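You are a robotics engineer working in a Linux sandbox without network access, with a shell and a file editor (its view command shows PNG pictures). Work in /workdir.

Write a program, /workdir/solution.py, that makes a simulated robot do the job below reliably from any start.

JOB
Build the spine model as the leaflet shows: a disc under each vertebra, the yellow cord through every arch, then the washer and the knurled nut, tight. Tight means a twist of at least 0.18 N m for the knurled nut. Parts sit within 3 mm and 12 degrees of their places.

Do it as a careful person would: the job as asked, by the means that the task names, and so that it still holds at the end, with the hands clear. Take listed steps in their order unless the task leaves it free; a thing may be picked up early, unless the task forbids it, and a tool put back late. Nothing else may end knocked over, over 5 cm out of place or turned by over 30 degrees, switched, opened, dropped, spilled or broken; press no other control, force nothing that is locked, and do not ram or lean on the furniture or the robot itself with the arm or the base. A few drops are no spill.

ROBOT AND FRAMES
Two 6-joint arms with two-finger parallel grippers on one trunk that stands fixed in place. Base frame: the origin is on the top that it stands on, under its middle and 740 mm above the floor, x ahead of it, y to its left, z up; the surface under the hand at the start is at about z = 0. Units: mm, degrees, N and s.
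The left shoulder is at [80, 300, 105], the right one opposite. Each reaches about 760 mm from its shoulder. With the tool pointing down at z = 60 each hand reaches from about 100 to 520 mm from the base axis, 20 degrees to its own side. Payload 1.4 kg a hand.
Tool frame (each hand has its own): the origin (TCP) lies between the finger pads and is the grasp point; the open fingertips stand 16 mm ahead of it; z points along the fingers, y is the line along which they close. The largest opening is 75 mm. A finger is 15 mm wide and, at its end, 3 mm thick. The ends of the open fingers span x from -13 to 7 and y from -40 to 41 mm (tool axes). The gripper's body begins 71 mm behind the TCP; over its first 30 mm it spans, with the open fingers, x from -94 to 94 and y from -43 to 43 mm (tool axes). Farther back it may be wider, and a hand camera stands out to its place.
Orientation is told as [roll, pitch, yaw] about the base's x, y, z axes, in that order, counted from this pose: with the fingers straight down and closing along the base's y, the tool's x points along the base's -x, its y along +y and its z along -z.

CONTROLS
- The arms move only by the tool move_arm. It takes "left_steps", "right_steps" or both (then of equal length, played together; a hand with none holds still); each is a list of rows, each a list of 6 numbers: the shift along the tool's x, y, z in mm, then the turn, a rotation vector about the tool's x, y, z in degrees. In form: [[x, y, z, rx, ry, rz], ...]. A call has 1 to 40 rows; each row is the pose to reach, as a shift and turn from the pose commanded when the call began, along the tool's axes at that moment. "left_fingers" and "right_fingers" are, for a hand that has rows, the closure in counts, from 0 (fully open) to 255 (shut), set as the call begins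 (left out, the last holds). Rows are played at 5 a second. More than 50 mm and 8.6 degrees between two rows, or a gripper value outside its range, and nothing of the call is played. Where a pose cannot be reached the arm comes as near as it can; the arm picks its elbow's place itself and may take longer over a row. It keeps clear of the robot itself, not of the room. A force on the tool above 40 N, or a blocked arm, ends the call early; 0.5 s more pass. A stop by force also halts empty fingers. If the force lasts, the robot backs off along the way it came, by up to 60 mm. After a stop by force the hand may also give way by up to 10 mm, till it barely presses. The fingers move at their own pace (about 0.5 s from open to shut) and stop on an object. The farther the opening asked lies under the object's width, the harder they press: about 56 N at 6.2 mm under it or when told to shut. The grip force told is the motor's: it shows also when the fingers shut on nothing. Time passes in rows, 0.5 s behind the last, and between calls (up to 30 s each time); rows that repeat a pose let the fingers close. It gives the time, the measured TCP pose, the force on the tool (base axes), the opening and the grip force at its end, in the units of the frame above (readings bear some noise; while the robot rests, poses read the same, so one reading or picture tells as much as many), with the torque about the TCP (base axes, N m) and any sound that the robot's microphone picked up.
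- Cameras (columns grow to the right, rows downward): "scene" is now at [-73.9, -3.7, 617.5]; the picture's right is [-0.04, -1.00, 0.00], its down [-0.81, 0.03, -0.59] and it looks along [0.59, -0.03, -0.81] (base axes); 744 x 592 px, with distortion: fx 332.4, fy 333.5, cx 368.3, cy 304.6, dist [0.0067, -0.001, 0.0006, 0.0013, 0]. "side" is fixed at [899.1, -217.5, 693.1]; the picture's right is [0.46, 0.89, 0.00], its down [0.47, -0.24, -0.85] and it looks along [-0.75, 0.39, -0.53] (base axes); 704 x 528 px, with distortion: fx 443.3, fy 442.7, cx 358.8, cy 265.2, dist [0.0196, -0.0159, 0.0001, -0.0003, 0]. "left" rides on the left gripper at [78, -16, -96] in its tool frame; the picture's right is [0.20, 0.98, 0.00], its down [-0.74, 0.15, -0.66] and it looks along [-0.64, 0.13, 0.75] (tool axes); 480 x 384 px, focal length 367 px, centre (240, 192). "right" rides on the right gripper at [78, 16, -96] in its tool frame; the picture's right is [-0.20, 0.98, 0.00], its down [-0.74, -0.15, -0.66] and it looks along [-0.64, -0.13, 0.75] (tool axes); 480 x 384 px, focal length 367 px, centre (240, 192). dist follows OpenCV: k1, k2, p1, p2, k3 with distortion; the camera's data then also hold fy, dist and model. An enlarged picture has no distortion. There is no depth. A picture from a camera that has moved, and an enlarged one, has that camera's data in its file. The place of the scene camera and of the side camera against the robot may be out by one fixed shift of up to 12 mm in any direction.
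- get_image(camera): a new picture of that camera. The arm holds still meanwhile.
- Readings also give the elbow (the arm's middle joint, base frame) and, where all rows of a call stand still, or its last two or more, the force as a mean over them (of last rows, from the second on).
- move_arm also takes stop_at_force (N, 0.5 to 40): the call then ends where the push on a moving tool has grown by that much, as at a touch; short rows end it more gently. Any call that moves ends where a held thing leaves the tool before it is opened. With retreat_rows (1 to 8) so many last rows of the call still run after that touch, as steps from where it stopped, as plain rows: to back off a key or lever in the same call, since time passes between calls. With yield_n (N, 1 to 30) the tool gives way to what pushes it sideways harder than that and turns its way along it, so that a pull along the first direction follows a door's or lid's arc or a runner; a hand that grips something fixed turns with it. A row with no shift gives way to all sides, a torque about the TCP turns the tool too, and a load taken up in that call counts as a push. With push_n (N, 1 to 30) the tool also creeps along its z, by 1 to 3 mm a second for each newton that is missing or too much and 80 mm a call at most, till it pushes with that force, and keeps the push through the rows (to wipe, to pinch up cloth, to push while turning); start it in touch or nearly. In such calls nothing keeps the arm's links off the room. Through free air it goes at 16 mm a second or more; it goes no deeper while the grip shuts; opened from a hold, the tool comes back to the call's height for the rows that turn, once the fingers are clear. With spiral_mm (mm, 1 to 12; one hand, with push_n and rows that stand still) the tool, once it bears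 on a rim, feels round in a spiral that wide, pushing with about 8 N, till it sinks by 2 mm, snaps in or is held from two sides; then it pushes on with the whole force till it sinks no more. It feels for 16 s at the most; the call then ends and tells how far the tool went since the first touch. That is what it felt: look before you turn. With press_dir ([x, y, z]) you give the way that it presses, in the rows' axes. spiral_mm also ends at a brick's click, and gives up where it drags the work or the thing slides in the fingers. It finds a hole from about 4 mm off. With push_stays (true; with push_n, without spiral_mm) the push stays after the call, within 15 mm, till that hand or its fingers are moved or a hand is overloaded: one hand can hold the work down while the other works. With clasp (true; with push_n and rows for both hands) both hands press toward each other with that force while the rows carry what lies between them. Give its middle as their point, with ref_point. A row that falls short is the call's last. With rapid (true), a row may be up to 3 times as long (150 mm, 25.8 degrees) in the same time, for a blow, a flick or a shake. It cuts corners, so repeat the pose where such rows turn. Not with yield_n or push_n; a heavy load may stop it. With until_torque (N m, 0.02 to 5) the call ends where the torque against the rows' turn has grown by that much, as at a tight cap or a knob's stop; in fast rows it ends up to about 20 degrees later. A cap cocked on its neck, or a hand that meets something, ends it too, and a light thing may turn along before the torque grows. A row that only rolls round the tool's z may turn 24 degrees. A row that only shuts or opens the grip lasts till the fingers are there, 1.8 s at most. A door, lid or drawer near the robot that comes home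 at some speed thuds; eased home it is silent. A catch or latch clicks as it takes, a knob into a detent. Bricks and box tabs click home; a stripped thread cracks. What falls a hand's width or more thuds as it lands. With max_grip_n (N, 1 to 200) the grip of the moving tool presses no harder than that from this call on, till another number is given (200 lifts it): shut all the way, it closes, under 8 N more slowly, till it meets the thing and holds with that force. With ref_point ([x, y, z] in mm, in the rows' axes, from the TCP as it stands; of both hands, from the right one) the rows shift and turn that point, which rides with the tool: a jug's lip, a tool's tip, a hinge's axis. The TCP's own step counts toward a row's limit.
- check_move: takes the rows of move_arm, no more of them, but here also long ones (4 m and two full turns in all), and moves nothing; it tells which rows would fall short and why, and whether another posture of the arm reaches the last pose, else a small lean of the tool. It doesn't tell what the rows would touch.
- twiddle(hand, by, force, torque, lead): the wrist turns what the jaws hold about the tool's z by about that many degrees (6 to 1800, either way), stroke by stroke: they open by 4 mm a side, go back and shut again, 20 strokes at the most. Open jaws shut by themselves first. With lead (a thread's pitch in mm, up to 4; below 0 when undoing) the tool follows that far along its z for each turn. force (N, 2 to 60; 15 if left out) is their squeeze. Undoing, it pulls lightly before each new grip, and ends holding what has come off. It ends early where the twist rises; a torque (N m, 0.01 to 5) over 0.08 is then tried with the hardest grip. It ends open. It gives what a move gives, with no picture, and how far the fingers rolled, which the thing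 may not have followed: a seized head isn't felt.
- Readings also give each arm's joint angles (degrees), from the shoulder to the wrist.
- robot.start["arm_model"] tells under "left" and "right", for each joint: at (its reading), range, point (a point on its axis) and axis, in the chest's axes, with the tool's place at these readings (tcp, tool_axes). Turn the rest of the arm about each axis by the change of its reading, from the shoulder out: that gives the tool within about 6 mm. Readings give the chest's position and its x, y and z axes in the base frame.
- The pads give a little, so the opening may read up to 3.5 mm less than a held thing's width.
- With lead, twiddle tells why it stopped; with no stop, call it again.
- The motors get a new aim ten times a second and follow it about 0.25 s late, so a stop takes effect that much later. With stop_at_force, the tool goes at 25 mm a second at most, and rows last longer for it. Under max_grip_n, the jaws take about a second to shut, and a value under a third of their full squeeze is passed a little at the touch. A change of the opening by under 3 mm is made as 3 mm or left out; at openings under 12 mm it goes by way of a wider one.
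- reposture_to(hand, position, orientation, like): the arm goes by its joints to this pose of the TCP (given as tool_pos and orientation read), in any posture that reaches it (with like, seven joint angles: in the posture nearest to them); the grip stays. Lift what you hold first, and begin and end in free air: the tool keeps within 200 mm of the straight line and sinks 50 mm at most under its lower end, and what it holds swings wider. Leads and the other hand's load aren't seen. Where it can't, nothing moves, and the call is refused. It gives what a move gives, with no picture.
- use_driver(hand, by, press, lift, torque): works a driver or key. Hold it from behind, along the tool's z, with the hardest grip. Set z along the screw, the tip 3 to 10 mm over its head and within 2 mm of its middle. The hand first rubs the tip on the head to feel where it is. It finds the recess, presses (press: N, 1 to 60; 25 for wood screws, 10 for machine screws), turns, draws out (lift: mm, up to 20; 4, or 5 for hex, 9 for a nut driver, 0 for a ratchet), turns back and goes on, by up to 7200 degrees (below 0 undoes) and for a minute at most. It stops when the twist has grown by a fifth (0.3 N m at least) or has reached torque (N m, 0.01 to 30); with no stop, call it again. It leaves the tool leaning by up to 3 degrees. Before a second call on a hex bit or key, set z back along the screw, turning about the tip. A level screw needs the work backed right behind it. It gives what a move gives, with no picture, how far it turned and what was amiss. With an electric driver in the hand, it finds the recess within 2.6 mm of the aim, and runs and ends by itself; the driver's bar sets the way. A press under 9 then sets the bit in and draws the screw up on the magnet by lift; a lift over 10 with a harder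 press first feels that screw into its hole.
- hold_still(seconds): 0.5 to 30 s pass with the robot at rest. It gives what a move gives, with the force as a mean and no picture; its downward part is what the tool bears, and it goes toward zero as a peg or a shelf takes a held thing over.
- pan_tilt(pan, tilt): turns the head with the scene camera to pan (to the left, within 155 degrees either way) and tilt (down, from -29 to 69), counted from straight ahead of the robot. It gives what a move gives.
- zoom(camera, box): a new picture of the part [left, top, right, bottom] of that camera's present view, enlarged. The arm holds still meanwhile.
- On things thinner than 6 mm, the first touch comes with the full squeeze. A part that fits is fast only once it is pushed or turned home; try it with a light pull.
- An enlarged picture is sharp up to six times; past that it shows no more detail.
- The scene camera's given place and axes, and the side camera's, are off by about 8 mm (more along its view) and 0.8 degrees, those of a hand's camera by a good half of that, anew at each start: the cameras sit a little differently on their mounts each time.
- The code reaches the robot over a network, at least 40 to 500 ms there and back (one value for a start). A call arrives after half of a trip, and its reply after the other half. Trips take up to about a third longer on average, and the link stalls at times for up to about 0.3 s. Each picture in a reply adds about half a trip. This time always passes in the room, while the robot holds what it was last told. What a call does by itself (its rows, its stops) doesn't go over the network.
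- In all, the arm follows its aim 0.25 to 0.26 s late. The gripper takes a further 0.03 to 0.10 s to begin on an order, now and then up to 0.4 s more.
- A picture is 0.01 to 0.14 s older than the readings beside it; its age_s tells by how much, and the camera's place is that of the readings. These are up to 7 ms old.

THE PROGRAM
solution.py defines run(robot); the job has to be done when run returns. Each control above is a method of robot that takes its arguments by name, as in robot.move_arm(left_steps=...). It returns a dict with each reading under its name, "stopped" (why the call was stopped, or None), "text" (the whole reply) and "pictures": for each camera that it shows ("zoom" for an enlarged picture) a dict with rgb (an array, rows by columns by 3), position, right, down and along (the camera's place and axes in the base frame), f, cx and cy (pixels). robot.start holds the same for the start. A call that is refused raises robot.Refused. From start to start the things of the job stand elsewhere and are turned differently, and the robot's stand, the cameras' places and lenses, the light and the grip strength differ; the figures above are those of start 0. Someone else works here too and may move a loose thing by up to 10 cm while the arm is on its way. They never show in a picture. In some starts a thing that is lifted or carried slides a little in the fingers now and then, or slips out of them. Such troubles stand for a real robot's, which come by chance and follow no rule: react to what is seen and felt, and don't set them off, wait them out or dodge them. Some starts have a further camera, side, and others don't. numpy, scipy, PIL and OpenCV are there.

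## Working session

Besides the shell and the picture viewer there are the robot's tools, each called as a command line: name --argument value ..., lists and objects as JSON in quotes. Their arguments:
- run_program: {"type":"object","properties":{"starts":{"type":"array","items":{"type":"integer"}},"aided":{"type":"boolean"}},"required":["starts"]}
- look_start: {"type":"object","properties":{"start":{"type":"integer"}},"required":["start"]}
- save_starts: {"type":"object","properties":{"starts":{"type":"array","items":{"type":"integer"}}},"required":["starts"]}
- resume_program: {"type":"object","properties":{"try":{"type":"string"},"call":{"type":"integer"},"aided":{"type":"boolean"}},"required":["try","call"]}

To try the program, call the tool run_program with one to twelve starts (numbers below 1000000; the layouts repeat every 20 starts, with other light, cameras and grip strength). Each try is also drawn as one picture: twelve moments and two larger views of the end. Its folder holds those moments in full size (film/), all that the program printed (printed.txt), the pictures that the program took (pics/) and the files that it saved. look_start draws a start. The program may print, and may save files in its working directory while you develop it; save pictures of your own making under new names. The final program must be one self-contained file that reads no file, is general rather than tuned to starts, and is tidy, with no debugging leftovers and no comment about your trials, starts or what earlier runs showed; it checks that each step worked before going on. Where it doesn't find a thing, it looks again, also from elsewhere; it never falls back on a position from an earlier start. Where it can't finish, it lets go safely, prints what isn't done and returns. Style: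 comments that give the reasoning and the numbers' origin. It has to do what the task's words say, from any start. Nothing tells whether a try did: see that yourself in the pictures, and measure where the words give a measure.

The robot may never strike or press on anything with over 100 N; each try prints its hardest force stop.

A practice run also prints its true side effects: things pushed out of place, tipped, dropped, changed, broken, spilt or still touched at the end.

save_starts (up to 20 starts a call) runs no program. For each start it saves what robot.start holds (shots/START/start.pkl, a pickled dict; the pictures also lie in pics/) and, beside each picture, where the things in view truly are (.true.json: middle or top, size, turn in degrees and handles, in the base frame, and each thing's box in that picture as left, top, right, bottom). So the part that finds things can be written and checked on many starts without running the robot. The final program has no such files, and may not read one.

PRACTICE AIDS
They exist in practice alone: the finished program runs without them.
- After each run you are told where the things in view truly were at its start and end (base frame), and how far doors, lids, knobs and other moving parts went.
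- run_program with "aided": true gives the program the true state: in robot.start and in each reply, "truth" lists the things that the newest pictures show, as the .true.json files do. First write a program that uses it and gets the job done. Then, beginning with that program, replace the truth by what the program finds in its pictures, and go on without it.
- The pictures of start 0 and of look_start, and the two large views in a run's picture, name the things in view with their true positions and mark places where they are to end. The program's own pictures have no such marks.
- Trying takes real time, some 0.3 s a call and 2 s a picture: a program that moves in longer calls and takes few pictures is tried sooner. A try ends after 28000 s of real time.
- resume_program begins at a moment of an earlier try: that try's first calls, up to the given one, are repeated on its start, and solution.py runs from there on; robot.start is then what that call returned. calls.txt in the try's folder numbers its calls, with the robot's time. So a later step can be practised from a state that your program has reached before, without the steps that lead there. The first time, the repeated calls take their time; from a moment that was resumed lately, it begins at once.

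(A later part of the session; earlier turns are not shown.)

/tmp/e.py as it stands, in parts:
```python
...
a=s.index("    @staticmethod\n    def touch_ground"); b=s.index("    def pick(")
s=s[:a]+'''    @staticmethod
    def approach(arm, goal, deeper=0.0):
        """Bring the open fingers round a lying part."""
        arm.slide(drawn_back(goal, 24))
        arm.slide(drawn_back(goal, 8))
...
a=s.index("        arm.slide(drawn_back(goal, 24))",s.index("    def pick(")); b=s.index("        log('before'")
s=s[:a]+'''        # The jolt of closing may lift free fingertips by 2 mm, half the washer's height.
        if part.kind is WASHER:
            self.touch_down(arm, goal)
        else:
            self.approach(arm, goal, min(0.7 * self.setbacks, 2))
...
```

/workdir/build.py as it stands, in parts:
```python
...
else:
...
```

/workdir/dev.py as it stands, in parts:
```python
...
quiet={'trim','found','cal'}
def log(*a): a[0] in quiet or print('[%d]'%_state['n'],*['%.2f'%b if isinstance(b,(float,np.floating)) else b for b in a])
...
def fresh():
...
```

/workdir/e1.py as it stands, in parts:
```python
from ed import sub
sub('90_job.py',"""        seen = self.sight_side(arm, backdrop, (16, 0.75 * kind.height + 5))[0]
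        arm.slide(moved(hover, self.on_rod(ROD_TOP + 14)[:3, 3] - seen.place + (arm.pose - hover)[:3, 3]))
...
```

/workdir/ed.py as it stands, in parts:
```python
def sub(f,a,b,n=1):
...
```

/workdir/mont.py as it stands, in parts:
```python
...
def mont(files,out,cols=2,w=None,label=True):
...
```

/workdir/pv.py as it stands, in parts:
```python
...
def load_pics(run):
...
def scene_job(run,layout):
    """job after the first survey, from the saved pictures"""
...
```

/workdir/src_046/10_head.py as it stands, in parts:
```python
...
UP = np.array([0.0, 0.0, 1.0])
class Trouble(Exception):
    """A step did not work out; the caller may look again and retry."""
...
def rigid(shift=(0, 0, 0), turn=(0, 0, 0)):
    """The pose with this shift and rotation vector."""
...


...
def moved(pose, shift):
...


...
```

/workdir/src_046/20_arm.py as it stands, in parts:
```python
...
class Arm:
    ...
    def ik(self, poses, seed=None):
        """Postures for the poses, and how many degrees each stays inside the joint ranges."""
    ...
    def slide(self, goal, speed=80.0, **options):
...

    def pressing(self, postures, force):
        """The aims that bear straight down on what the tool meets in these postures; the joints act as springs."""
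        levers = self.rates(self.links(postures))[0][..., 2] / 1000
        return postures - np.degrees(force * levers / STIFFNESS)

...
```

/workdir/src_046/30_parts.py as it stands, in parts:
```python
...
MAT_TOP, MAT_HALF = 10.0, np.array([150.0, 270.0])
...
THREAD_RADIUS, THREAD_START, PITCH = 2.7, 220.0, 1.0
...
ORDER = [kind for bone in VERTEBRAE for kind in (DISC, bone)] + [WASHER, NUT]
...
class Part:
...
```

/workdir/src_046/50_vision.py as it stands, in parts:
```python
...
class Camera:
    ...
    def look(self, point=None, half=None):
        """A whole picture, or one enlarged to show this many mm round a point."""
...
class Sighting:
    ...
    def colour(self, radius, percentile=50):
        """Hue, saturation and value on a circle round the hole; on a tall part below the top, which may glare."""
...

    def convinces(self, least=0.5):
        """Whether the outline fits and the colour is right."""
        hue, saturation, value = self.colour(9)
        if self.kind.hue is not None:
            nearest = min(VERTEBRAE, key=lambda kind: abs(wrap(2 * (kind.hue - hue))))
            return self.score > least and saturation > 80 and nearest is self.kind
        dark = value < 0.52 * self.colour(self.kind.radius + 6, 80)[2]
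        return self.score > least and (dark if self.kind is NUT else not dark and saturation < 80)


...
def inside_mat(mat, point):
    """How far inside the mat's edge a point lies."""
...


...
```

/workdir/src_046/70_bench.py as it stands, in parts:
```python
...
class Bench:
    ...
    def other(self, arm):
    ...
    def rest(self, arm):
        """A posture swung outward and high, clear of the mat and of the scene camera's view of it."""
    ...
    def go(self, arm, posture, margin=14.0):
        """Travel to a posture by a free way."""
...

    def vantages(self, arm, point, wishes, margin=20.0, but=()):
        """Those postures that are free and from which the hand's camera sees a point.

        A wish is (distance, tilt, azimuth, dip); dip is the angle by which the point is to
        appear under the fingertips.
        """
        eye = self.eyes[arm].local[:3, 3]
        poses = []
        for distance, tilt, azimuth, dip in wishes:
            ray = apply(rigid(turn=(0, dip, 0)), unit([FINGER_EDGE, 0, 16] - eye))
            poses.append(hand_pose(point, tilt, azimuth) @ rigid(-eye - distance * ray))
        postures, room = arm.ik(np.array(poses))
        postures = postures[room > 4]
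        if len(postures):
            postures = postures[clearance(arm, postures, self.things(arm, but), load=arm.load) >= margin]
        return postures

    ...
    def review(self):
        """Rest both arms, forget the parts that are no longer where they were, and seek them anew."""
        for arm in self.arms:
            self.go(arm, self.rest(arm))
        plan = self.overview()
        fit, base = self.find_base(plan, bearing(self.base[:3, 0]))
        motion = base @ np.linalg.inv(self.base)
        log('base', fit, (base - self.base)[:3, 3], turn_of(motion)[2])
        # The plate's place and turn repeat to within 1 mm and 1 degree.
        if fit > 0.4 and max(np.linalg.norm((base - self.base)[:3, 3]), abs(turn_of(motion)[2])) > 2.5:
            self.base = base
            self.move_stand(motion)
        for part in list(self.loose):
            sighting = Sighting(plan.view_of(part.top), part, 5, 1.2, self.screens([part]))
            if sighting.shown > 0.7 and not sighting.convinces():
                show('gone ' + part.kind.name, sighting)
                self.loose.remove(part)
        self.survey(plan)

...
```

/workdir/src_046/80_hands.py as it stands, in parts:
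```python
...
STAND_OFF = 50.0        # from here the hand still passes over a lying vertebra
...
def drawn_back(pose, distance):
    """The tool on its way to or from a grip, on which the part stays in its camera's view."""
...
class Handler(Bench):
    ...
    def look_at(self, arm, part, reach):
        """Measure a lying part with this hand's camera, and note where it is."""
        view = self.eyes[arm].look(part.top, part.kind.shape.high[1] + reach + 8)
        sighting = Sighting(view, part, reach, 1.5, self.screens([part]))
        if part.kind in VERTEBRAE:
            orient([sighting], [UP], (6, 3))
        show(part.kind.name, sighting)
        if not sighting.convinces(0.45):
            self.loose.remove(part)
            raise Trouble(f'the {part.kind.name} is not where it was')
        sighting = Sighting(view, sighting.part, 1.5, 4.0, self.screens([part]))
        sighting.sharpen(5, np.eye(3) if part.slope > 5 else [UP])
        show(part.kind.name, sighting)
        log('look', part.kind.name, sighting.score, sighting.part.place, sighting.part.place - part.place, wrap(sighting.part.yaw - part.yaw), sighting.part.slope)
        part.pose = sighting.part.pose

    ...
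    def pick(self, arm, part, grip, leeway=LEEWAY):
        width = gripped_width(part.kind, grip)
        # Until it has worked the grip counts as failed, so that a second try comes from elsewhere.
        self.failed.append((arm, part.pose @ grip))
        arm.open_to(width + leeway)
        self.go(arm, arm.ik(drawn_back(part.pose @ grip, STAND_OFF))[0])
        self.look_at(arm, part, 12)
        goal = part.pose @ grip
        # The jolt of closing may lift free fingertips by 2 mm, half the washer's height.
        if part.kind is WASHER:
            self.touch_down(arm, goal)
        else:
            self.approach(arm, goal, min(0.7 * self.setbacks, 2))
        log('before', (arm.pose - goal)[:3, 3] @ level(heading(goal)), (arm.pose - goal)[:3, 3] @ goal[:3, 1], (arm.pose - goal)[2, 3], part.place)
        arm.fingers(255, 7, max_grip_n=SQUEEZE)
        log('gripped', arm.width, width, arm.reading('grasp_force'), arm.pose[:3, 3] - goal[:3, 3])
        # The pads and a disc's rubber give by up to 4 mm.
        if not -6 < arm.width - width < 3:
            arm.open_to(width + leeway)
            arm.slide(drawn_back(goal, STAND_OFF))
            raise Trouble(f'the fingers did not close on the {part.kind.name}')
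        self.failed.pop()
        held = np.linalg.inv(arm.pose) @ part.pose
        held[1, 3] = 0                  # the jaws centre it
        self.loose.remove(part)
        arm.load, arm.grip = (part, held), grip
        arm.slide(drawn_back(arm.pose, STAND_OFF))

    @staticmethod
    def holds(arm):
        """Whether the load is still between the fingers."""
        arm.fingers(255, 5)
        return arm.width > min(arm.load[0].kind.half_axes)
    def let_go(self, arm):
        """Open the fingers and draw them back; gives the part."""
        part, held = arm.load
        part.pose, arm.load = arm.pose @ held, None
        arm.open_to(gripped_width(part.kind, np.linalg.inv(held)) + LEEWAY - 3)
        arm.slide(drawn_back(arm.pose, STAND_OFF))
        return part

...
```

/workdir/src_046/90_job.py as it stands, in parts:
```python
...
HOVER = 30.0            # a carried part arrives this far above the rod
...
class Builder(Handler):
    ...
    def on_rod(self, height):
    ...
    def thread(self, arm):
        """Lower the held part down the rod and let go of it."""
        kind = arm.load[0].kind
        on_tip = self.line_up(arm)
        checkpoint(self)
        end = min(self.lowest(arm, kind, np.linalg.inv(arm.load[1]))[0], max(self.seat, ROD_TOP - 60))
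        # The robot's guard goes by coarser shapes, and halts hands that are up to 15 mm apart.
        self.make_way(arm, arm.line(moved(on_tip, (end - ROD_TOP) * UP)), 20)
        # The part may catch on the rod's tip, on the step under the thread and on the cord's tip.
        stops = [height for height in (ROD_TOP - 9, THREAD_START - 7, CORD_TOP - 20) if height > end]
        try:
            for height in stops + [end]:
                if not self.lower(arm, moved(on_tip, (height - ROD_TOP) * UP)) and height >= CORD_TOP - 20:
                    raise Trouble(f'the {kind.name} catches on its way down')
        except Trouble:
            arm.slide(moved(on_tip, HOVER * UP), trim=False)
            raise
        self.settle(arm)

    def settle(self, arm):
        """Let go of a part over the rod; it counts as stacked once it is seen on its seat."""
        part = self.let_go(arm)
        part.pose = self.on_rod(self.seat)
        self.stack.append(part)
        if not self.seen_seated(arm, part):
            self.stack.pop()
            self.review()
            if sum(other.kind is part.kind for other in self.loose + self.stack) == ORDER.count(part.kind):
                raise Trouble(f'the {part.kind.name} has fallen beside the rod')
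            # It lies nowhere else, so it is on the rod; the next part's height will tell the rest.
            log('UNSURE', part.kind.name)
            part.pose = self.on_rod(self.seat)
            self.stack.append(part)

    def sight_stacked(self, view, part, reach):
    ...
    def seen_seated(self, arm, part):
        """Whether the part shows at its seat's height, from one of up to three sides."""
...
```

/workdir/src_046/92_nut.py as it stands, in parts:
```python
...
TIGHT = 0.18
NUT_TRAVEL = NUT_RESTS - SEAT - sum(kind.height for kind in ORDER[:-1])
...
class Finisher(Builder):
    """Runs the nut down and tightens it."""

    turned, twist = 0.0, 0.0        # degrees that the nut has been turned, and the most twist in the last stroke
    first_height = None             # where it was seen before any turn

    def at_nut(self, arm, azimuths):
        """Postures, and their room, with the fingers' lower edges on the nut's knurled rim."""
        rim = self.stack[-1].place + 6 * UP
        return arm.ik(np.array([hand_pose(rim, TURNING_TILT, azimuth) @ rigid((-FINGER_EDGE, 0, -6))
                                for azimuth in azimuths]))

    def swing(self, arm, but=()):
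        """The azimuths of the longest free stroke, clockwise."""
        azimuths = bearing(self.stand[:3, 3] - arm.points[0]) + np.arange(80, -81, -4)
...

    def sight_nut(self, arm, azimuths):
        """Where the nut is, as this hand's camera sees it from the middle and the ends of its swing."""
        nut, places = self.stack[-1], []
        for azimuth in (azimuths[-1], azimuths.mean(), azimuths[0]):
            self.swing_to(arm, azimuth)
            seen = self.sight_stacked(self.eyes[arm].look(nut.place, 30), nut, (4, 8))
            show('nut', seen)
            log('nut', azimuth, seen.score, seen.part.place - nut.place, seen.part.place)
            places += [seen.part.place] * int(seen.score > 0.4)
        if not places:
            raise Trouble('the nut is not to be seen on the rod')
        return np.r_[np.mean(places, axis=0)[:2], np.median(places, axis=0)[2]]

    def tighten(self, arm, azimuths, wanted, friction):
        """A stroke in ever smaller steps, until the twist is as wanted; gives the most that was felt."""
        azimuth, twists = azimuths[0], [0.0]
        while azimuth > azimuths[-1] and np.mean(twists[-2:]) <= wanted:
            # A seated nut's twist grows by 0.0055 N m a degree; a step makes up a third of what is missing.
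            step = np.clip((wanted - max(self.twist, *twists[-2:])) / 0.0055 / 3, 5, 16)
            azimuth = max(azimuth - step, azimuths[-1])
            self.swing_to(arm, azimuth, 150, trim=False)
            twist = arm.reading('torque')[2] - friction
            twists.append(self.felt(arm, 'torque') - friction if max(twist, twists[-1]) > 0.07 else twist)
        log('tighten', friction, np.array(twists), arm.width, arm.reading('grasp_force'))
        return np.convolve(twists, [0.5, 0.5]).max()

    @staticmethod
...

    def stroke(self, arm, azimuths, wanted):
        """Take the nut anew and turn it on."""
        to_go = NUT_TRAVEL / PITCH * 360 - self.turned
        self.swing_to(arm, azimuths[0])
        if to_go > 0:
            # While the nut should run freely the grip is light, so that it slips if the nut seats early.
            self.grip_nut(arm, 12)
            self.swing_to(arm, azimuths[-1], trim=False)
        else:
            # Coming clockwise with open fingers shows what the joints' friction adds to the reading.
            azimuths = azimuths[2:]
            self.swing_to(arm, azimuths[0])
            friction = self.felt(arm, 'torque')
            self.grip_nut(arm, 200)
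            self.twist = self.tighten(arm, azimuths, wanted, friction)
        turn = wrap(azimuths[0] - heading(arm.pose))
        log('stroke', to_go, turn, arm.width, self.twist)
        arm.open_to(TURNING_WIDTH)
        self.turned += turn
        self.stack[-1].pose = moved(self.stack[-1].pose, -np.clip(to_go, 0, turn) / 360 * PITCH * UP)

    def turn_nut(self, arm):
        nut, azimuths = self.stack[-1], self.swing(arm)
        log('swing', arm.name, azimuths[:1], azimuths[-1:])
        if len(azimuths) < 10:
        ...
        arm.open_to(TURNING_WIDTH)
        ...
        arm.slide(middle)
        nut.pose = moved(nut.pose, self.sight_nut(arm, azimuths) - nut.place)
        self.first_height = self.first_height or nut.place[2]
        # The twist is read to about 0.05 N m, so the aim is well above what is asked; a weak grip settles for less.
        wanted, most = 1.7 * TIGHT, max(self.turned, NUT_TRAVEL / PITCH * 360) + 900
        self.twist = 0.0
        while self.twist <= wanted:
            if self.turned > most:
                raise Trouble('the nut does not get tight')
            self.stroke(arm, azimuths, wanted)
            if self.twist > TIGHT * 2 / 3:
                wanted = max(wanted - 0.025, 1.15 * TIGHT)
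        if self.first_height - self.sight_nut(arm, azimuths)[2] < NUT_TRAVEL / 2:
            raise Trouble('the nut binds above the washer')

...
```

View /tmp/a.png

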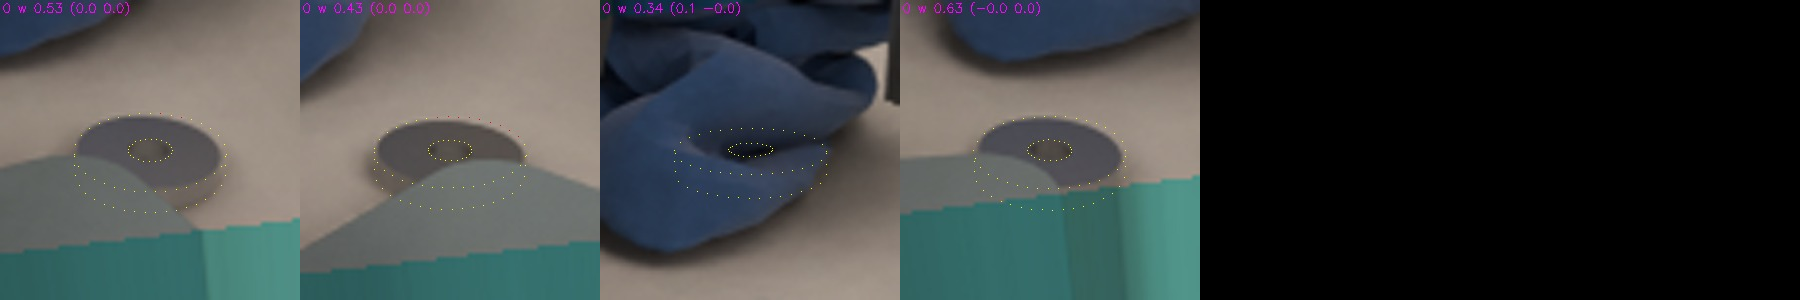

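```bash
cd /workdir && tail -135 runs/046_start157/calls.txt | awk '{printf "%s", substr($4,1,1)}'; echo; python3 - <<'E'
from ed import sub
sub('50_vision.py',"""        dark = value < 0.52 * self.colour(self.kind.radius + 6, 80)[2]
""","""        # The nut has up to 0.39 of its surroundings' brightness, the washer on the white table 0.5 or more.
        dark = value < 0.44 * self.colour(self.kind.radius + 6, 80)[2]
""")
sub('20_arm.py',"""    def pressing(self, postures, force):""",'''    def rise(self, goal, **options):
        """Slide up to a pose; where a steep hand cannot get so high, it leans more on the way."""
        poses = np.array([goal @ rigid(turn=(0, -lean, 0)) for lean in (0, 5, 10, 20)])
        self.slide(poses[np.argmax(self.ik(poses, self.aim)[1] > 2)], **options)

    def pressing(self, postures, force):''')
sub('80_hands.py',"""        if not sighting.convinces(0.45):
""","""        # From down here, the mat's edge may hide half of a part that lies beside it.
        if not sighting.convinces(0.45 if inside_mat(self.mat, part.place) > 0 else 0.35):
""")
sub('80_hands.py',"""        arm.load, arm.grip = (part, held), grip
        arm.slide(drawn_back(arm.pose, STAND_OFF))
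""","""        arm.load, arm.grip = (part, held), grip
        lifted = drawn_back(arm.pose, STAND_OFF)
        if -25 < inside_mat(self.mat, part.place) + part.kind.radius < 10:
            # Drawn straight back, the part would catch on the mat's edge.
            arm.slide(moved(arm.pose, (MAT_TOP + 4) * UP))
        arm.slide(lifted)
""")
sub('80_hands.py',"""LEEWAY - 3)
        arm.slide(drawn_back(arm.pose, STAND_OFF))
""","""LEEWAY - 3)
        arm.rise(drawn_back(arm.pose, STAND_OFF))
""")
sub('90_job.py',"""            arm.slide(moved(on_tip, HOVER * UP), trim=False)
""","""            arm.rise(moved(on_tip, HOVER * UP), trim=False)
""")
sub('90_job.py',"""        part = self.let_go(arm)
        part.pose = self.on_rod(self.seat)
        self.stack.append(part)
        if not self.seen_seated(arm, part):
            self.stack.pop()
            self.review()
            if sum(other.kind is part.kind for other in self.loose + self.stack) == ORDER.count(part.kind):
                raise Trouble(f'the {part.kind.name} has fallen beside the rod')
            # It lies nowhere else, so it is on the rod; the next part's height will tell the rest.
            log('UNSURE', part.kind.name)
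            part.pose = self.on_rod(self.seat)
            self.stack.append(part)
""","""        part = Part(arm.load[0].kind, self.on_rod(self.seat))
        self.stack.append(part)
        with suppress(Trouble):
            self.let_go(arm)
            if self.seen_seated(arm, part):
                return
        self.rest_arms()
        self.stack.pop()
        self.review()
        if sum(other.kind is part.kind for other in self.loose + self.stack) == ORDER.count(part.kind):
            raise Trouble(f'the {part.kind.name} has fallen beside the rod')
        # It lies nowhere else, so it is on the rod; the next part's height will tell the rest.
        log('UNSURE', part.kind.name)
        self.stack.append(part)
""")
sub('70_bench.py',"""    def vantages(self, arm, point""","""    def rest_arms(self):
        for arm in self.arms:
            self.go(arm, self.rest(arm))

    def vantages(self, arm, point""")
sub('70_bench.py','''and seek them anew."""
        for arm in self.arms:
            self.go(arm, self.rest(arm))
''','''and seek them anew."""
        self.rest_arms()
''')
sub('92_nut.py',"""    first_height = None             # where it was seen before any turn
""","""    first_height = None             # where it was seen before any turn
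    wanted = 1.75 * TIGHT           # the twist is read to about 0.05 N m, so the aim is well above what is asked
""")
sub('92_nut.py',"def sight_nut(self, arm, azimuths):","def sight_nut(self, arm, azimuths, reach):")
sub('92_nut.py',"look(nut.place, 30), nut, (4, 8))","look(nut.place, 26 + reach), nut, (reach, 8))")
sub('92_nut.py',"def tighten(self, arm, azimuths, wanted, friction):","def tighten(self, arm, azimuths, friction):")
sub('92_nut.py',"np.mean(twists[-2:]) <= wanted:","np.mean(twists[-2:]) <= self.wanted:")
sub('92_nut.py',"np.clip((wanted - max","np.clip((self.wanted - max")
sub('92_nut.py',"""> 0.07 else twist)
""","""> 0.07 else twist)
            # Each reading that says tight lowers the aim, or a slipping grip would go on dragging at the stand.
            self.wanted = max(self.wanted - 0.005 * (twists[-1] > TIGHT), 1.15 * TIGHT)
""")
sub('92_nut.py',"def stroke(self, arm, azimuths, wanted):","def stroke(self, arm, azimuths):")
sub('92_nut.py',"self.tighten(arm, azimuths, wanted, friction)","self.tighten(arm, azimuths, friction)")
sub('92_nut.py',"self.sight_nut(arm, azimuths) - nut.place)","self.sight_nut(arm, azimuths, 4) - nut.place)")
sub('92_nut.py',"""        # The twist is read to about 0.05 N m, so the aim is well above what is asked; a weak grip settles for less.
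        wanted, most = 1.7 * TIGHT, max(self.turned, NUT_TRAVEL / PITCH * 360) + 900
        self.twist = 0.0
        while self.twist <= wanted:
            if self.turned > most:
                raise Trouble('the nut does not get tight')
            self.stroke(arm, azimuths, wanted)
            if self.twist > TIGHT * 2 / 3:
                wanted = max(wanted - 0.025, 1.15 * TIGHT)
        if self.first_height - self.sight_nut(arm, azimuths)[2] < NUT_TRAVEL / 2:
""","""        most = max(self.turned, NUT_TRAVEL / PITCH * 360) + 900
        self.twist = 0.0
        while self.twist <= self.wanted:
            if self.turned > most:
                raise Trouble('the nut does not get tight')
            self.stroke(arm, azimuths)
        # The stand may have pivoted about the steadying fingers, so the nut is now sought farther.
        if self.first_height - self.sight_nut(arm, azimuths, 12)[2] < NUT_TRAVEL / 2:
""")
E
./py "
r=Fake(14); J=Job(r); a=J.arms[0]
g=drawn_back(hand_pose([304,20,248],29,-61),50)
for lean in (0,5,10,20):
    p=g@rigid(turn=(0,-lean,0)); print(lean,np.degrees(np.arccos(-p[2,2])),a.ik(p)[1])
"
python3 - <<'E'
from pv import *
import dev; dev.quiet.clear(); fresh()
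J=scene_job('046_start150',10)
D=[d['file'] for d in load_pics('046_start160') if d['position'][2]<560][-12:]
D+=[d['file'] for d in load_pics('046_start157') if d['position'][2]<560][-6:]
mont([cv2.imread(f)[::-1,::-1] for f in D],'/tmp/a.png',6,250)
E
```

```text
zmmmmmmmmmmmmmmmmmmmmmmmmmmmmmmmmmmmmmmmmmmmmmmmmmmmmmmmmmmmmmmmmmmmmmmhhhhmmmhhhhmhhhhmhhhhmhhhhmhhhhmhhhhmhhhhmhhhhmhhhhmmzmzmzmmmmmm
0 28.999999999999996 -1.7234037515596299
5 33.999999999999986 7.305179566092278
10 38.99999999999999 15.496792231914625
20 49.0 30.897227813583285
[0] mat 0.57 [345.83 -18.55  10.02] -3.70 [ 184.39   -0.13  -10.      0.   -305.      0.  ]
[0] base 0.52 [331.23 -15.26  16.  ] cord [0.84 0.24 0.52 0.13]
[0] found purple vertebra 0.70 [ 399.01 -237.15   10.  ] 6.00 0.00
[0] found blue vertebra 0.77 [385.97 110.85  10.  ] -13.50 0.00
[0] found green vertebra 0.74 [ 241.14 -152.75   10.  ] 1.50 0.00
[0] found orange vertebra 0.77 [261.13 282.73   4.79] -98.29 16.79
[0] found red vertebra 0.77 [ 354.55 -139.24   10.  ] -10.50 0.00
[0] found disc 0.92 [289.27 122.27  10.  ] 0.00 0.00
[0] found disc 0.92 [ 246.87 -249.19   10.  ] 0.00 0.00
[0] found disc 0.91 [394.62 231.21  10.  ] 0.00 0.00
[0] found disc 0.89 [490.72 214.73  10.  ] 0.00 0.00
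[0] found disc 0.88 [ 324.34 -286.53   10.  ] 0.00 0.00
[0] found nut 0.68 [487.56 -74.52  10.  ] 0.00 0.00
[0] found washer 0.86 [557.37 224.3    0.  ] 0.00 0.00
```

View /tmp/a.png

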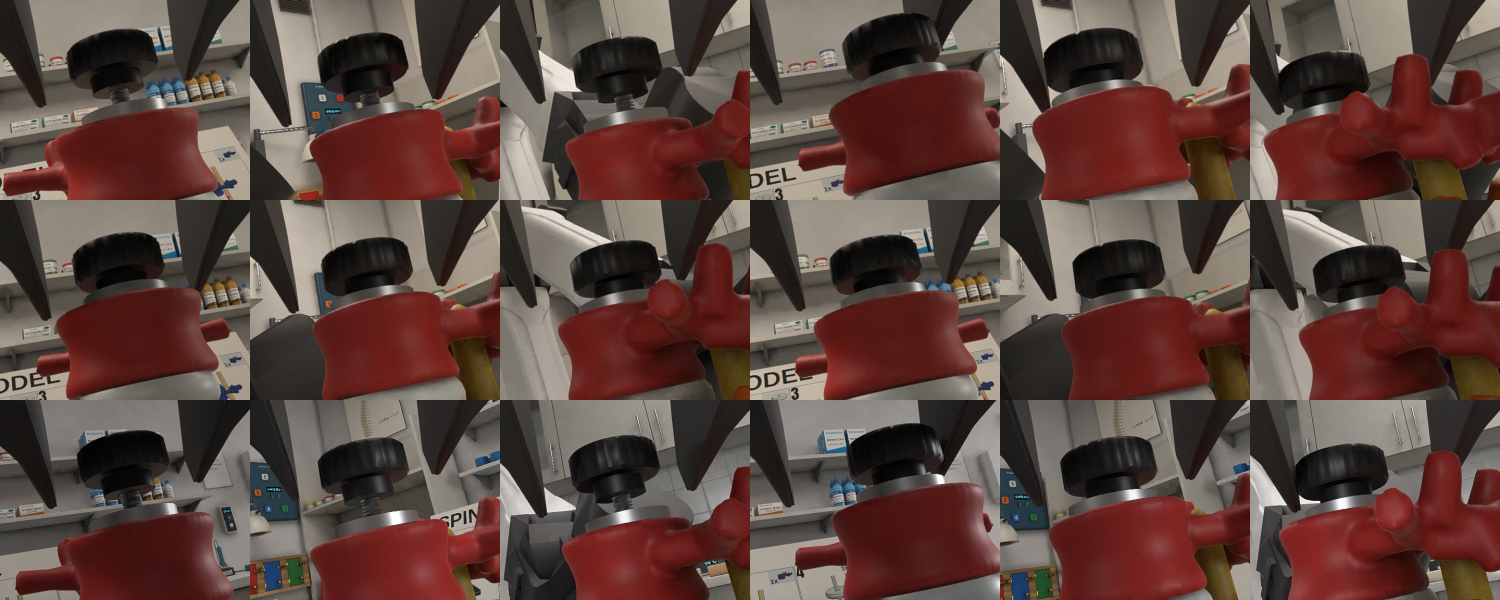

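```bash
cd /workdir && python3 build.py final && awk 'length>120' solution.py; python3 lint.py; wc -l solution.py; diff final_046.py solution.py
```

```text
2204 lines
attrs never read set()
2204 solution.py
326a327,331
>     def rise(self, goal, **options):
>         """Slide up to a pose; where a steep hand cannot get so high, it leans more on the way."""
>         poses = np.array([goal @ rigid(turn=(0, -lean, 0)) for lean in (0, 5, 10, 20)])
>         self.slide(poses[np.argmax(self.ik(poses, self.aim)[1] > 2)], **options)
> 
948c953,954
<         dark = value < 0.52 * self.colour(self.kind.radius + 6, 80)[2]
---
>         # The nut has up to 0.39 of its surroundings' brightness, the washer on the white table 0.5 or more.
>         dark = value < 0.44 * self.colour(self.kind.radius + 6, 80)[2]
1227a1234,1237
>     def rest_arms(self):
>         for arm in self.arms:
>             self.go(arm, self.rest(arm))
> 
1334,1335c1344
<         for arm in self.arms:
<             self.go(arm, self.rest(arm))
---
>         self.rest_arms()
1545c1554,1555
<         if not sighting.convinces(0.45):
---
>         # From down here, the mat's edge may hide half of a part that lies beside it.
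>         if not sighting.convinces(0.45 if inside_mat(self.mat, part.place) > 0 else 0.35):
1599c1609,1613
<         arm.slide(drawn_back(arm.pose, STAND_OFF))
---
>         lifted = drawn_back(arm.pose, STAND_OFF)
>         if -25 < inside_mat(self.mat, part.place) + part.kind.radius < 10:
>             # Drawn straight back, the part would catch on the mat's edge.
>             arm.slide(moved(arm.pose, (MAT_TOP + 4) * UP))
>         arm.slide(lifted)
1612c1626
<         arm.slide(drawn_back(arm.pose, STAND_OFF))
---
>         arm.rise(drawn_back(arm.pose, STAND_OFF))
1905c1919
<             arm.slide(moved(on_tip, HOVER * UP), trim=False)
---
>             arm.rise(moved(on_tip, HOVER * UP), trim=False)
1911,1912c1925,1936
<         part = self.let_go(arm)
<         part.pose = self.on_rod(self.seat)
---
>         part = Part(arm.load[0].kind, self.on_rod(self.seat))
>         self.stack.append(part)
>         with suppress(Trouble):
>             self.let_go(arm)
>             if self.seen_seated(arm, part):
>                 return
>         self.rest_arms()
>         self.stack.pop()
>         self.review()
>         if sum(other.kind is part.kind for other in self.loose + self.stack) == ORDER.count(part.kind):
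>             raise Trouble(f'the {part.kind.name} has fallen beside the rod')
>         # It lies nowhere else, so it is on the rod; the next part's height will tell the rest.
1914,1921d1937
<         if not self.seen_seated(arm, part):
<             self.stack.pop()
<             self.review()
<             if sum(other.kind is part.kind for other in self.loose + self.stack) == ORDER.count(part.kind):
<                 raise Trouble(f'the {part.kind.name} has fallen beside the rod')
<             # It lies nowhere else, so it is on the rod; the next part's height will tell the rest.
<             part.pose = self.on_rod(self.seat)
<             self.stack.append(part)
1968a1985
>     wanted = 1.75 * TIGHT           # the twist is read to about 0.05 N m, so the aim is well above what is asked
2029c2046
<     def sight_nut(self, arm, azimuths):
---
>     def sight_nut(self, arm, azimuths, reach):
2034c2051
<             seen = self.sight_stacked(self.eyes[arm].look(nut.place, 30), nut, (4, 8))
---
>             seen = self.sight_stacked(self.eyes[arm].look(nut.place, 26 + reach), nut, (reach, 8))
2040c2057
<     def tighten(self, arm, azimuths, wanted, friction):
---
>     def tighten(self, arm, azimuths, friction):
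2043c2060
<         while azimuth > azimuths[-1] and np.mean(twists[-2:]) <= wanted:
---
>         while azimuth > azimuths[-1] and np.mean(twists[-2:]) <= self.wanted:
2045c2062
<             step = np.clip((wanted - max(self.twist, *twists[-2:])) / 0.0055 / 3, 5, 16)
---
>             step = np.clip((self.wanted - max(self.twist, *twists[-2:])) / 0.0055 / 3, 5, 16)
2049a2067,2068
>             # Each reading that says tight lowers the aim, or a slipping grip would go on dragging at the stand.
>             self.wanted = max(self.wanted - 0.005 * (twists[-1] > TIGHT), 1.15 * TIGHT)
2058c2077
<     def stroke(self, arm, azimuths, wanted):
---
>     def stroke(self, arm, azimuths):
2072c2091
<             self.twist = self.tighten(arm, azimuths, wanted, friction)
---
>             self.twist = self.tighten(arm, azimuths, friction)
2086c2105
<         nut.pose = moved(nut.pose, self.sight_nut(arm, azimuths) - nut.place)
---
>         nut.pose = moved(nut.pose, self.sight_nut(arm, azimuths, 4) - nut.place)
2088,2089c2107
<         # The twist is read to about 0.05 N m, so the aim is well above what is asked; a weak grip settles for less.
<         wanted, most = 1.7 * TIGHT, max(self.turned, NUT_TRAVEL / PITCH * 360) + 900
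---
>         most = max(self.turned, NUT_TRAVEL / PITCH * 360) + 900
2091c2109
<         while self.twist <= wanted:
---
>         while self.twist <= self.wanted:
2094,2097c2112,2114
<             self.stroke(arm, azimuths, wanted)
<             if self.twist > TIGHT * 2 / 3:
<                 wanted = max(wanted - 0.025, 1.15 * TIGHT)
<         if self.first_height - self.sight_nut(arm, azimuths)[2] < NUT_TRAVEL / 2:
---
>             self.stroke(arm, azimuths)
>         # The stand may have pivoted about the steadying fingers, so the nut is now sought farther.
>         if self.first_height - self.sight_nut(arm, azimuths, 12)[2] < NUT_TRAVEL / 2:
```

```bash
cd /workdir && ls && sed -n 1880,2204p solution.py
```

```text
build.py
cal1.py
cal2.py
calx.py
dev.py
ds.py
e1.py
e2.py
e3.py
e4.py
e5.py
e6.py
ed.py
final_046.py
geo.py
geo2.py
harness.py
kin.py
kintest.py
kt
lint.py
mc.py
mcr
mont.py
mounts.pkl
o
offsets.npy
pics
plan_pic.py
pv.py
py
runs
shots
show.py
sm.py
solution.py
src
src_032
src_033
src_034
src_035
src_036
src_037
src_044
src_045
src_046
start0
t1.py
t10.py
t11.py
t12.py
t13.py
t14.py
t15.py
t16.py
t17.py
t18.py
t19.py
t2.py
t20.py
t21.py
t22.py
t23.py
t24.py
t25.py
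t26.py
t27.py
t28.py
t3.py
t30.py
t31.py
t32.py
t33.py
t34.py
t35.py
t4.py
t5.py
t6.py
t7.py
t8.py
t9.py
why.py
x1.py
x2.py
x3.py
x4.py
x5.py
x6.py
x_aided.py
x_drop.py
x_full.py
x_stack.py
x_wash.py
x_wash2.py
x_wash3.py
xa.py
xl.py
xlib.py
            now = arm.pose @ arm.load[1]
            turn = turn_of(self.stand @ np.linalg.inv(now)) * [1, 1, kind in VERTEBRAE]
            # The holes leave 3 degrees of play.
            goal = turned(arm.pose, turn * (np.linalg.norm(turn) > (2 if count else 1)), now[:3, 3])
            goal = moved(goal, (MAT_TOP + ROD_TOP - now[2, 3]) * UP - beside)
            if not 30 < np.degrees(np.arccos(-goal[2, 2])) < 72:
                raise Trouble(f'the {kind.name} has tipped too far in the fingers')
            # The joints stick and slip, so short moves are no better than about 1.5 mm.
            if count and np.linalg.norm(beside) < 1.6 + 0.4 * count and np.linalg.norm(turn) < 3 + count / 2:
                return goal
            arm.slide(moved(goal, gap * UP))
        raise Trouble(f'the {kind.name} does not come over the rod')

    def lower(self, arm, goal):
        """Take the held part down the rod, rubbing it about lightly where it catches; tells whether it got there."""
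        arm.slide(goal, 30, trim=False)
        for stroke in (3.0, 4.0, 5.5):
            short = arm.pose[2, 3] - goal[2, 3]
            if short < 4:
                break
            # Aimed 3 mm too low, the arm bears down with about 1 N while it draws a star.
            star = [moved(goal, (short - 3) * UP + stroke * way) for way in level(157.5 * np.arange(9))]
            arm.play(np.repeat(arm.ik(np.array(star + [goal]), arm.aim)[0], 3, axis=0), trim=False)
        return arm.pose[2, 3] - goal[2, 3] < 6.5

    def thread(self, arm):
        """Lower the held part down the rod and let go of it."""
        kind = arm.load[0].kind
        on_tip = self.line_up(arm)
        end = min(self.lowest(arm, kind, np.linalg.inv(arm.load[1]))[0], max(self.seat, ROD_TOP - 60))
        # The robot's guard goes by coarser shapes, and halts hands that are up to 15 mm apart.
        self.make_way(arm, arm.line(moved(on_tip, (end - ROD_TOP) * UP)), 20)
        # The part may catch on the rod's tip, on the step under the thread and on the cord's tip.
        stops = [height for height in (ROD_TOP - 9, THREAD_START - 7, CORD_TOP - 20) if height > end]
        try:
            for height in stops + [end]:
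                if not self.lower(arm, moved(on_tip, (height - ROD_TOP) * UP)) and height >= CORD_TOP - 20:
                    raise Trouble(f'the {kind.name} catches on its way down')
        except Trouble:
            arm.rise(moved(on_tip, HOVER * UP), trim=False)
            raise
        self.settle(arm)

    def settle(self, arm):
        """Let go of a part over the rod; it counts as stacked once it is seen on its seat."""
        part = Part(arm.load[0].kind, self.on_rod(self.seat))
        self.stack.append(part)
        with suppress(Trouble):
            self.let_go(arm)
            if self.seen_seated(arm, part):
                return
        self.rest_arms()
        self.stack.pop()
        self.review()
        if sum(other.kind is part.kind for other in self.loose + self.stack) == ORDER.count(part.kind):
            raise Trouble(f'the {part.kind.name} has fallen beside the rod')
        # It lies nowhere else, so it is on the rod; the next part's height will tell the rest.
        self.stack.append(part)

    def sight_stacked(self, view, part, reach):
        return Sighting(view, part, reach, 3.0, self.screens([ROD, PEDESTAL, *self.stack])).sharpen(1, [UP])

    def seen_seated(self, arm, part):
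        """Whether the part shows at its seat's height, from one of up to three sides."""
        azimuth = heading(arm.pose)
        for swings in ((15, 5), (35, 45), (-10, -25)):
            wishes = [(distance, tilt, azimuth - arm.side * swing, 5) for swing in swings
                      for distance in (210, 240, 180) for tilt in (42, 32, 22, 52)]
            for posture in self.vantages(arm, part.top, wishes, 12, [self.other(arm)])[:1]:
                self.go(arm, posture)
                sighting = self.sight_stacked(self.eyes[arm].look(part.top, 55), part, 7)
                # The arm sags a little up here, so heights read about 2 mm too high.
                above = sighting.part.place[2] - part.place[2] - 2
                if sighting.score > (0.33 if part.kind in VERTEBRAE else 0.4) and abs(above) < 4.5:
                    return True
        return False

    def add(self, kind):
        """Get a part of this kind from wherever it lies onto the stack."""
        for _ in range(4):
            for arm in self.arms:
                if arm.load and arm.load[0] is self.next_up:
                    return self.thread(arm)
                if arm.load:
                    self.set_aside(arm)
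            self.fetch(kind)
        raise Trouble(f'the {kind.name} does not come to lie within reach')


# ----------------------------------------------------------------- the nut

# The arms cannot stand a hand upright over the rod, so a leaning hand swings round it;
# this lean leaves the joints the longest swing.
TURNING_TILT = 71.0
TURNING_WIDTH = 46.0
TIGHT = 0.18
NUT_TRAVEL = NUT_RESTS - SEAT - sum(kind.height for kind in ORDER[:-1])
STEADYING = 12.0        # so much on its base keeps the stand from turning up to twice TIGHT


class Finisher(Builder):
    """Runs the nut down and tightens it."""

    turned, twist = 0.0, 0.0        # degrees that the nut has been turned, and the most twist in the last stroke
    first_height = None             # where it was seen before any turn
    wanted = 1.75 * TIGHT           # the twist is read to about 0.05 N m, so the aim is well above what is asked

    def at_nut(self, arm, azimuths):
        """Postures, and their room, with the fingers' lower edges on the nut's knurled rim."""
        rim = self.stack[-1].place + 6 * UP
        return arm.ik(np.array([hand_pose(rim, TURNING_TILT, azimuth) @ rigid((-FINGER_EDGE, 0, -6))
                                for azimuth in azimuths]))

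    def swing(self, arm, but=()):
        """The azimuths of the longest free stroke, clockwise."""
        azimuths = bearing(self.stand[:3, 3] - arm.points[0]) + np.arange(80, -81, -4)
        postures, room = self.at_nut(arm, azimuths)
        gaps = clearance(arm, postures, self.things(arm, [ROD, CORD, *self.stack[-3:], *but]), TURNING_WIDTH)
        runs, count = ndimage.label((room > 6) & (gaps > 6))
        return max((azimuths[runs == run + 1] for run in range(count)), key=len, default=azimuths[:0])

    def steadying_pose(self, arm):
        """Where this hand can bear on the base and be least in the way of the other's strokes."""
        other = self.other(arm)
        base = self.stand @ rigid((BASE_BEHIND, 0, BASE_TOP))
        spots = [apply(base @ rigid(turn=yaw * UP), [BASE_HALF - 16, across, 0])
                 for yaw in (0, 90, 180, 270) for across in (-35, -12, 12, 35)]
        poses = np.array([rigid(spot) @ grip_pose(tilt, bearing(spot - arm.points[0]) + swing, 0)
                          for spot in spots for tilt in (48, 38) for swing in (-45, -30, -15, 0, 15, 30, 45)])
        postures, room = arm.ik(poses)
        gaps = clearance(arm, postures, self.things(arm, [PEDESTAL, other]), 14)
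        # Lifted by 12 mm, the fingertips' own gap to the base no longer hides that to the pedestal.
        gaps = np.minimum(gaps, clearance(arm, postures, [(PEDESTAL, moved(self.stand, -12 * UP))], 14))
        room = np.minimum(room, arm.ik(np.array([drawn_back(pose, STAND_OFF) for pose in poses]))[1])
        # To press, the hand is aimed some 80 mm into the table, and the robot's guard goes by that aim.
        allowed = clearance(arm, arm.pressing(postures, STEADYING), [], 14, floor=-999) > 0
        usable = (room > 7) & (gaps > 7) & allowed
        if not usable.any():
            raise Trouble('no hand can steady the stand')
        strokes = self.at_nut(other, self.swing(other, [arm])[::2])[0]
        free = [np.clip(arms_apart(other, strokes, arm, posture), 0, 12).sum() for posture in postures[usable]]
        # After a setback it takes one of the next best.
        return poses[usable][np.argsort(-(free + gaps[usable]))[2 * self.setbacks % usable.sum()]]

    def steady(self, arm):
        """Hold the stand down; by its own weight alone it would turn along with the nut."""
        goal = self.steadying_pose(arm)
        arm.open_to(14)
        self.go(arm, arm.ik(drawn_back(goal, STAND_OFF))[0])
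        arm.slide(moved(goal, 28 * UP))
        arm.slide(moved(goal, 11 * UP))
        before = self.felt(arm, 'force')
        arm.slide(moved(goal, -4 * UP), 20, trim=False)
        touching = arm.line(moved(goal, (arm.pose[2, 3] - goal[2, 3]) * UP))[-1:]
        arm.follow(np.vstack([touching, arm.pressing(touching, STEADYING)]), 25, trim=False)
        if self.felt(arm, 'force') - before < STEADYING / 3:
            raise Trouble('the hand does not bear on the base')

    def felt(self, arm, what):
        """The upright part of the force or torque; under a hard grip single readings chatter."""
        return np.mean([self.link.call('hold_still', seconds=0.5)[f'{arm.name}_{what}'][2] for _ in range(4)])

    def swing_to(self, arm, azimuth, speed=200, **options):
        now = azimuth + wrap(heading(arm.fk(arm.aim)) - azimuth)
        arm.follow(self.at_nut(arm, np.linspace(now, azimuth, 25))[0], speed, **options)

    def sight_nut(self, arm, azimuths, reach):
        """Where the nut is, as this hand's camera sees it from the middle and the ends of its swing."""
        nut, places = self.stack[-1], []
        for azimuth in (azimuths[-1], azimuths.mean(), azimuths[0]):
            self.swing_to(arm, azimuth)
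            seen = self.sight_stacked(self.eyes[arm].look(nut.place, 26 + reach), nut, (reach, 8))
            places += [seen.part.place] * int(seen.score > 0.4)
        if not places:
            raise Trouble('the nut is not to be seen on the rod')
        return np.r_[np.mean(places, axis=0)[:2], np.median(places, axis=0)[2]]

    def tighten(self, arm, azimuths, friction):
        """A stroke in ever smaller steps, until the twist is as wanted; gives the most that was felt."""
        azimuth, twists = azimuths[0], [0.0]
        while azimuth > azimuths[-1] and np.mean(twists[-2:]) <= self.wanted:
            # A seated nut's twist grows by 0.0055 N m a degree; a step makes up a third of what is missing.
            step = np.clip((self.wanted - max(self.twist, *twists[-2:])) / 0.0055 / 3, 5, 16)
            azimuth = max(azimuth - step, azimuths[-1])
            self.swing_to(arm, azimuth, 150, trim=False)
            twist = arm.reading('torque')[2] - friction
            twists.append(self.felt(arm, 'torque') - friction if max(twist, twists[-1]) > 0.07 else twist)
            # Each reading that says tight lowers the aim, or a slipping grip would go on dragging at the stand.
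            self.wanted = max(self.wanted - 0.005 * (twists[-1] > TIGHT), 1.15 * TIGHT)
        return np.convolve(twists, [0.5, 0.5]).max()

    @staticmethod
    def grip_nut(arm, squeeze):
        arm.fingers(255, 2, max_grip_n=squeeze)
        if abs(arm.width - 2 * NUT.radius + 1.5) > 4:
            raise Trouble('the fingers did not close on the nut')

    def stroke(self, arm, azimuths):
        """Take the nut anew and turn it on."""
        to_go = NUT_TRAVEL / PITCH * 360 - self.turned
        self.swing_to(arm, azimuths[0])
        if to_go > 0:
            # While the nut should run freely the grip is light, so that it slips if the nut seats early.
            self.grip_nut(arm, 12)
            self.swing_to(arm, azimuths[-1], trim=False)
        else:
            # Coming clockwise with open fingers shows what the joints' friction adds to the reading.
            azimuths = azimuths[2:]
            self.swing_to(arm, azimuths[0])
            friction = self.felt(arm, 'torque')
            self.grip_nut(arm, 200)
            self.twist = self.tighten(arm, azimuths, friction)
        turn = wrap(azimuths[0] - heading(arm.pose))
        arm.open_to(TURNING_WIDTH)
        self.turned += turn
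        self.stack[-1].pose = moved(self.stack[-1].pose, -np.clip(to_go, 0, turn) / 360 * PITCH * UP)

    def turn_nut(self, arm):
        nut, azimuths = self.stack[-1], self.swing(arm)
        if len(azimuths) < 10:
            raise Trouble('there is no room to turn the nut')
        middle = arm.fk(self.at_nut(arm, [azimuths.mean()])[0][0])
        arm.open_to(TURNING_WIDTH)
        arm.follow(find_way(arm, arm.ik(drawn_back(middle, 40))[0], self.things(arm)))
        arm.slide(middle)
        nut.pose = moved(nut.pose, self.sight_nut(arm, azimuths, 4) - nut.place)
        self.first_height = self.first_height or nut.place[2]
        most = max(self.turned, NUT_TRAVEL / PITCH * 360) + 900
        self.twist = 0.0
        while self.twist <= self.wanted:
            if self.turned > most:
                raise Trouble('the nut does not get tight')
            self.stroke(arm, azimuths)
        # The stand may have pivoted about the steadying fingers, so the nut is now sought farther.
        if self.first_height - self.sight_nut(arm, azimuths, 12)[2] < NUT_TRAVEL / 2:
            raise Trouble('the nut binds above the washer')

    def come_away(self, arm):
        """Draw back the turning hand, which has room for that in the middle of its swing, and then the other."""
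        with suppress(Trouble):
            arm.open_to(TURNING_WIDTH)
            if self.off_axis(arm) < 25:
                self.swing_to(arm, bearing(self.stand[:3, 3] - arm.points[0]))
        for hand in (arm, self.other(arm)):
            with suppress(Trouble):
                if self.off_axis(hand) < 90:
                    hand.slide(drawn_back(moved(hand.pose, 10 * UP), 30), trim=False)

    def screw_down(self):
        """One hand steadies the stand while the other turns the nut."""
        arm = max(self.arms, key=lambda arm: len(self.swing(arm, [self.other(arm)])))
        try:
            self.steady(self.other(arm))
            self.turn_nut(arm)
        finally:
            self.come_away(arm)


# --------------------------------------------------------- the whole job

class Job(Finisher):
    """Takes the steps in order, and after a setback looks at everything anew and tries again."""

    def persist(self, step, tries):
        holds = []
        for self.setbacks in range(tries):
            try:
                if holds:
                    self.recover(holds)
                return step()
            except Trouble as trouble:
                if self.setbacks == tries - 1:
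                    raise
                print(f'Setback: {trouble}.')
                holds.append([arm for arm in self.arms if arm.load])

    def recover(self, holds):
        """Find out how things stand; holds lists the arms that had a load at each setback so far."""
        for arm in holds[-1]:
            if not self.holds(arm):
                if self.off_axis(arm) < 25:
                    self.settle(arm)
                arm.load = None
            elif sum(arm in then for then in holds) % 2:
                return self.go(self.other(arm), self.rest(self.other(arm)))
            else:
                # A hold that has failed twice is given up for a new one.
                self.set_aside(arm)
        self.review()

    def prepare(self):
        try:
            self.get_ready()
        except Trouble:
            self.get_ready()

    def build(self):
        for count, kind in enumerate(ORDER):
            self.persist(lambda: len(self.stack) > count or self.add(kind), 8)
        self.persist(self.screw_down, 4)

    def withdraw(self):
        """Lay down what is still held, and take both hands clear."""
        for arm in sorted(self.arms, key=lambda arm: bool(arm.load)):
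            for release in (self.set_aside, self.set_aside, self.let_go):
                with suppress(Trouble):
                    if arm.load:
                        release(arm)
            try:
                self.go(arm, self.rest(arm))
            except Trouble as trouble:
                print(f'Not done: the {arm.name} hand is not back at rest, as {trouble}.')


def run(robot):
    job = Job(robot)
    try:
        job.prepare()
        job.build()
        print(f'Done: all parts are on the rod, and the nut took a twist of {job.twist:.2f} N m.')
    except Trouble as trouble:
        missing = [kind.name for kind in ORDER[len(job.stack):]]
        print(f'Not done: {trouble}. Still to go on: {", ".join(missing) or "nothing"}; the nut is not tight.')
    if job.stand is not None:
        job.withdraw()
```

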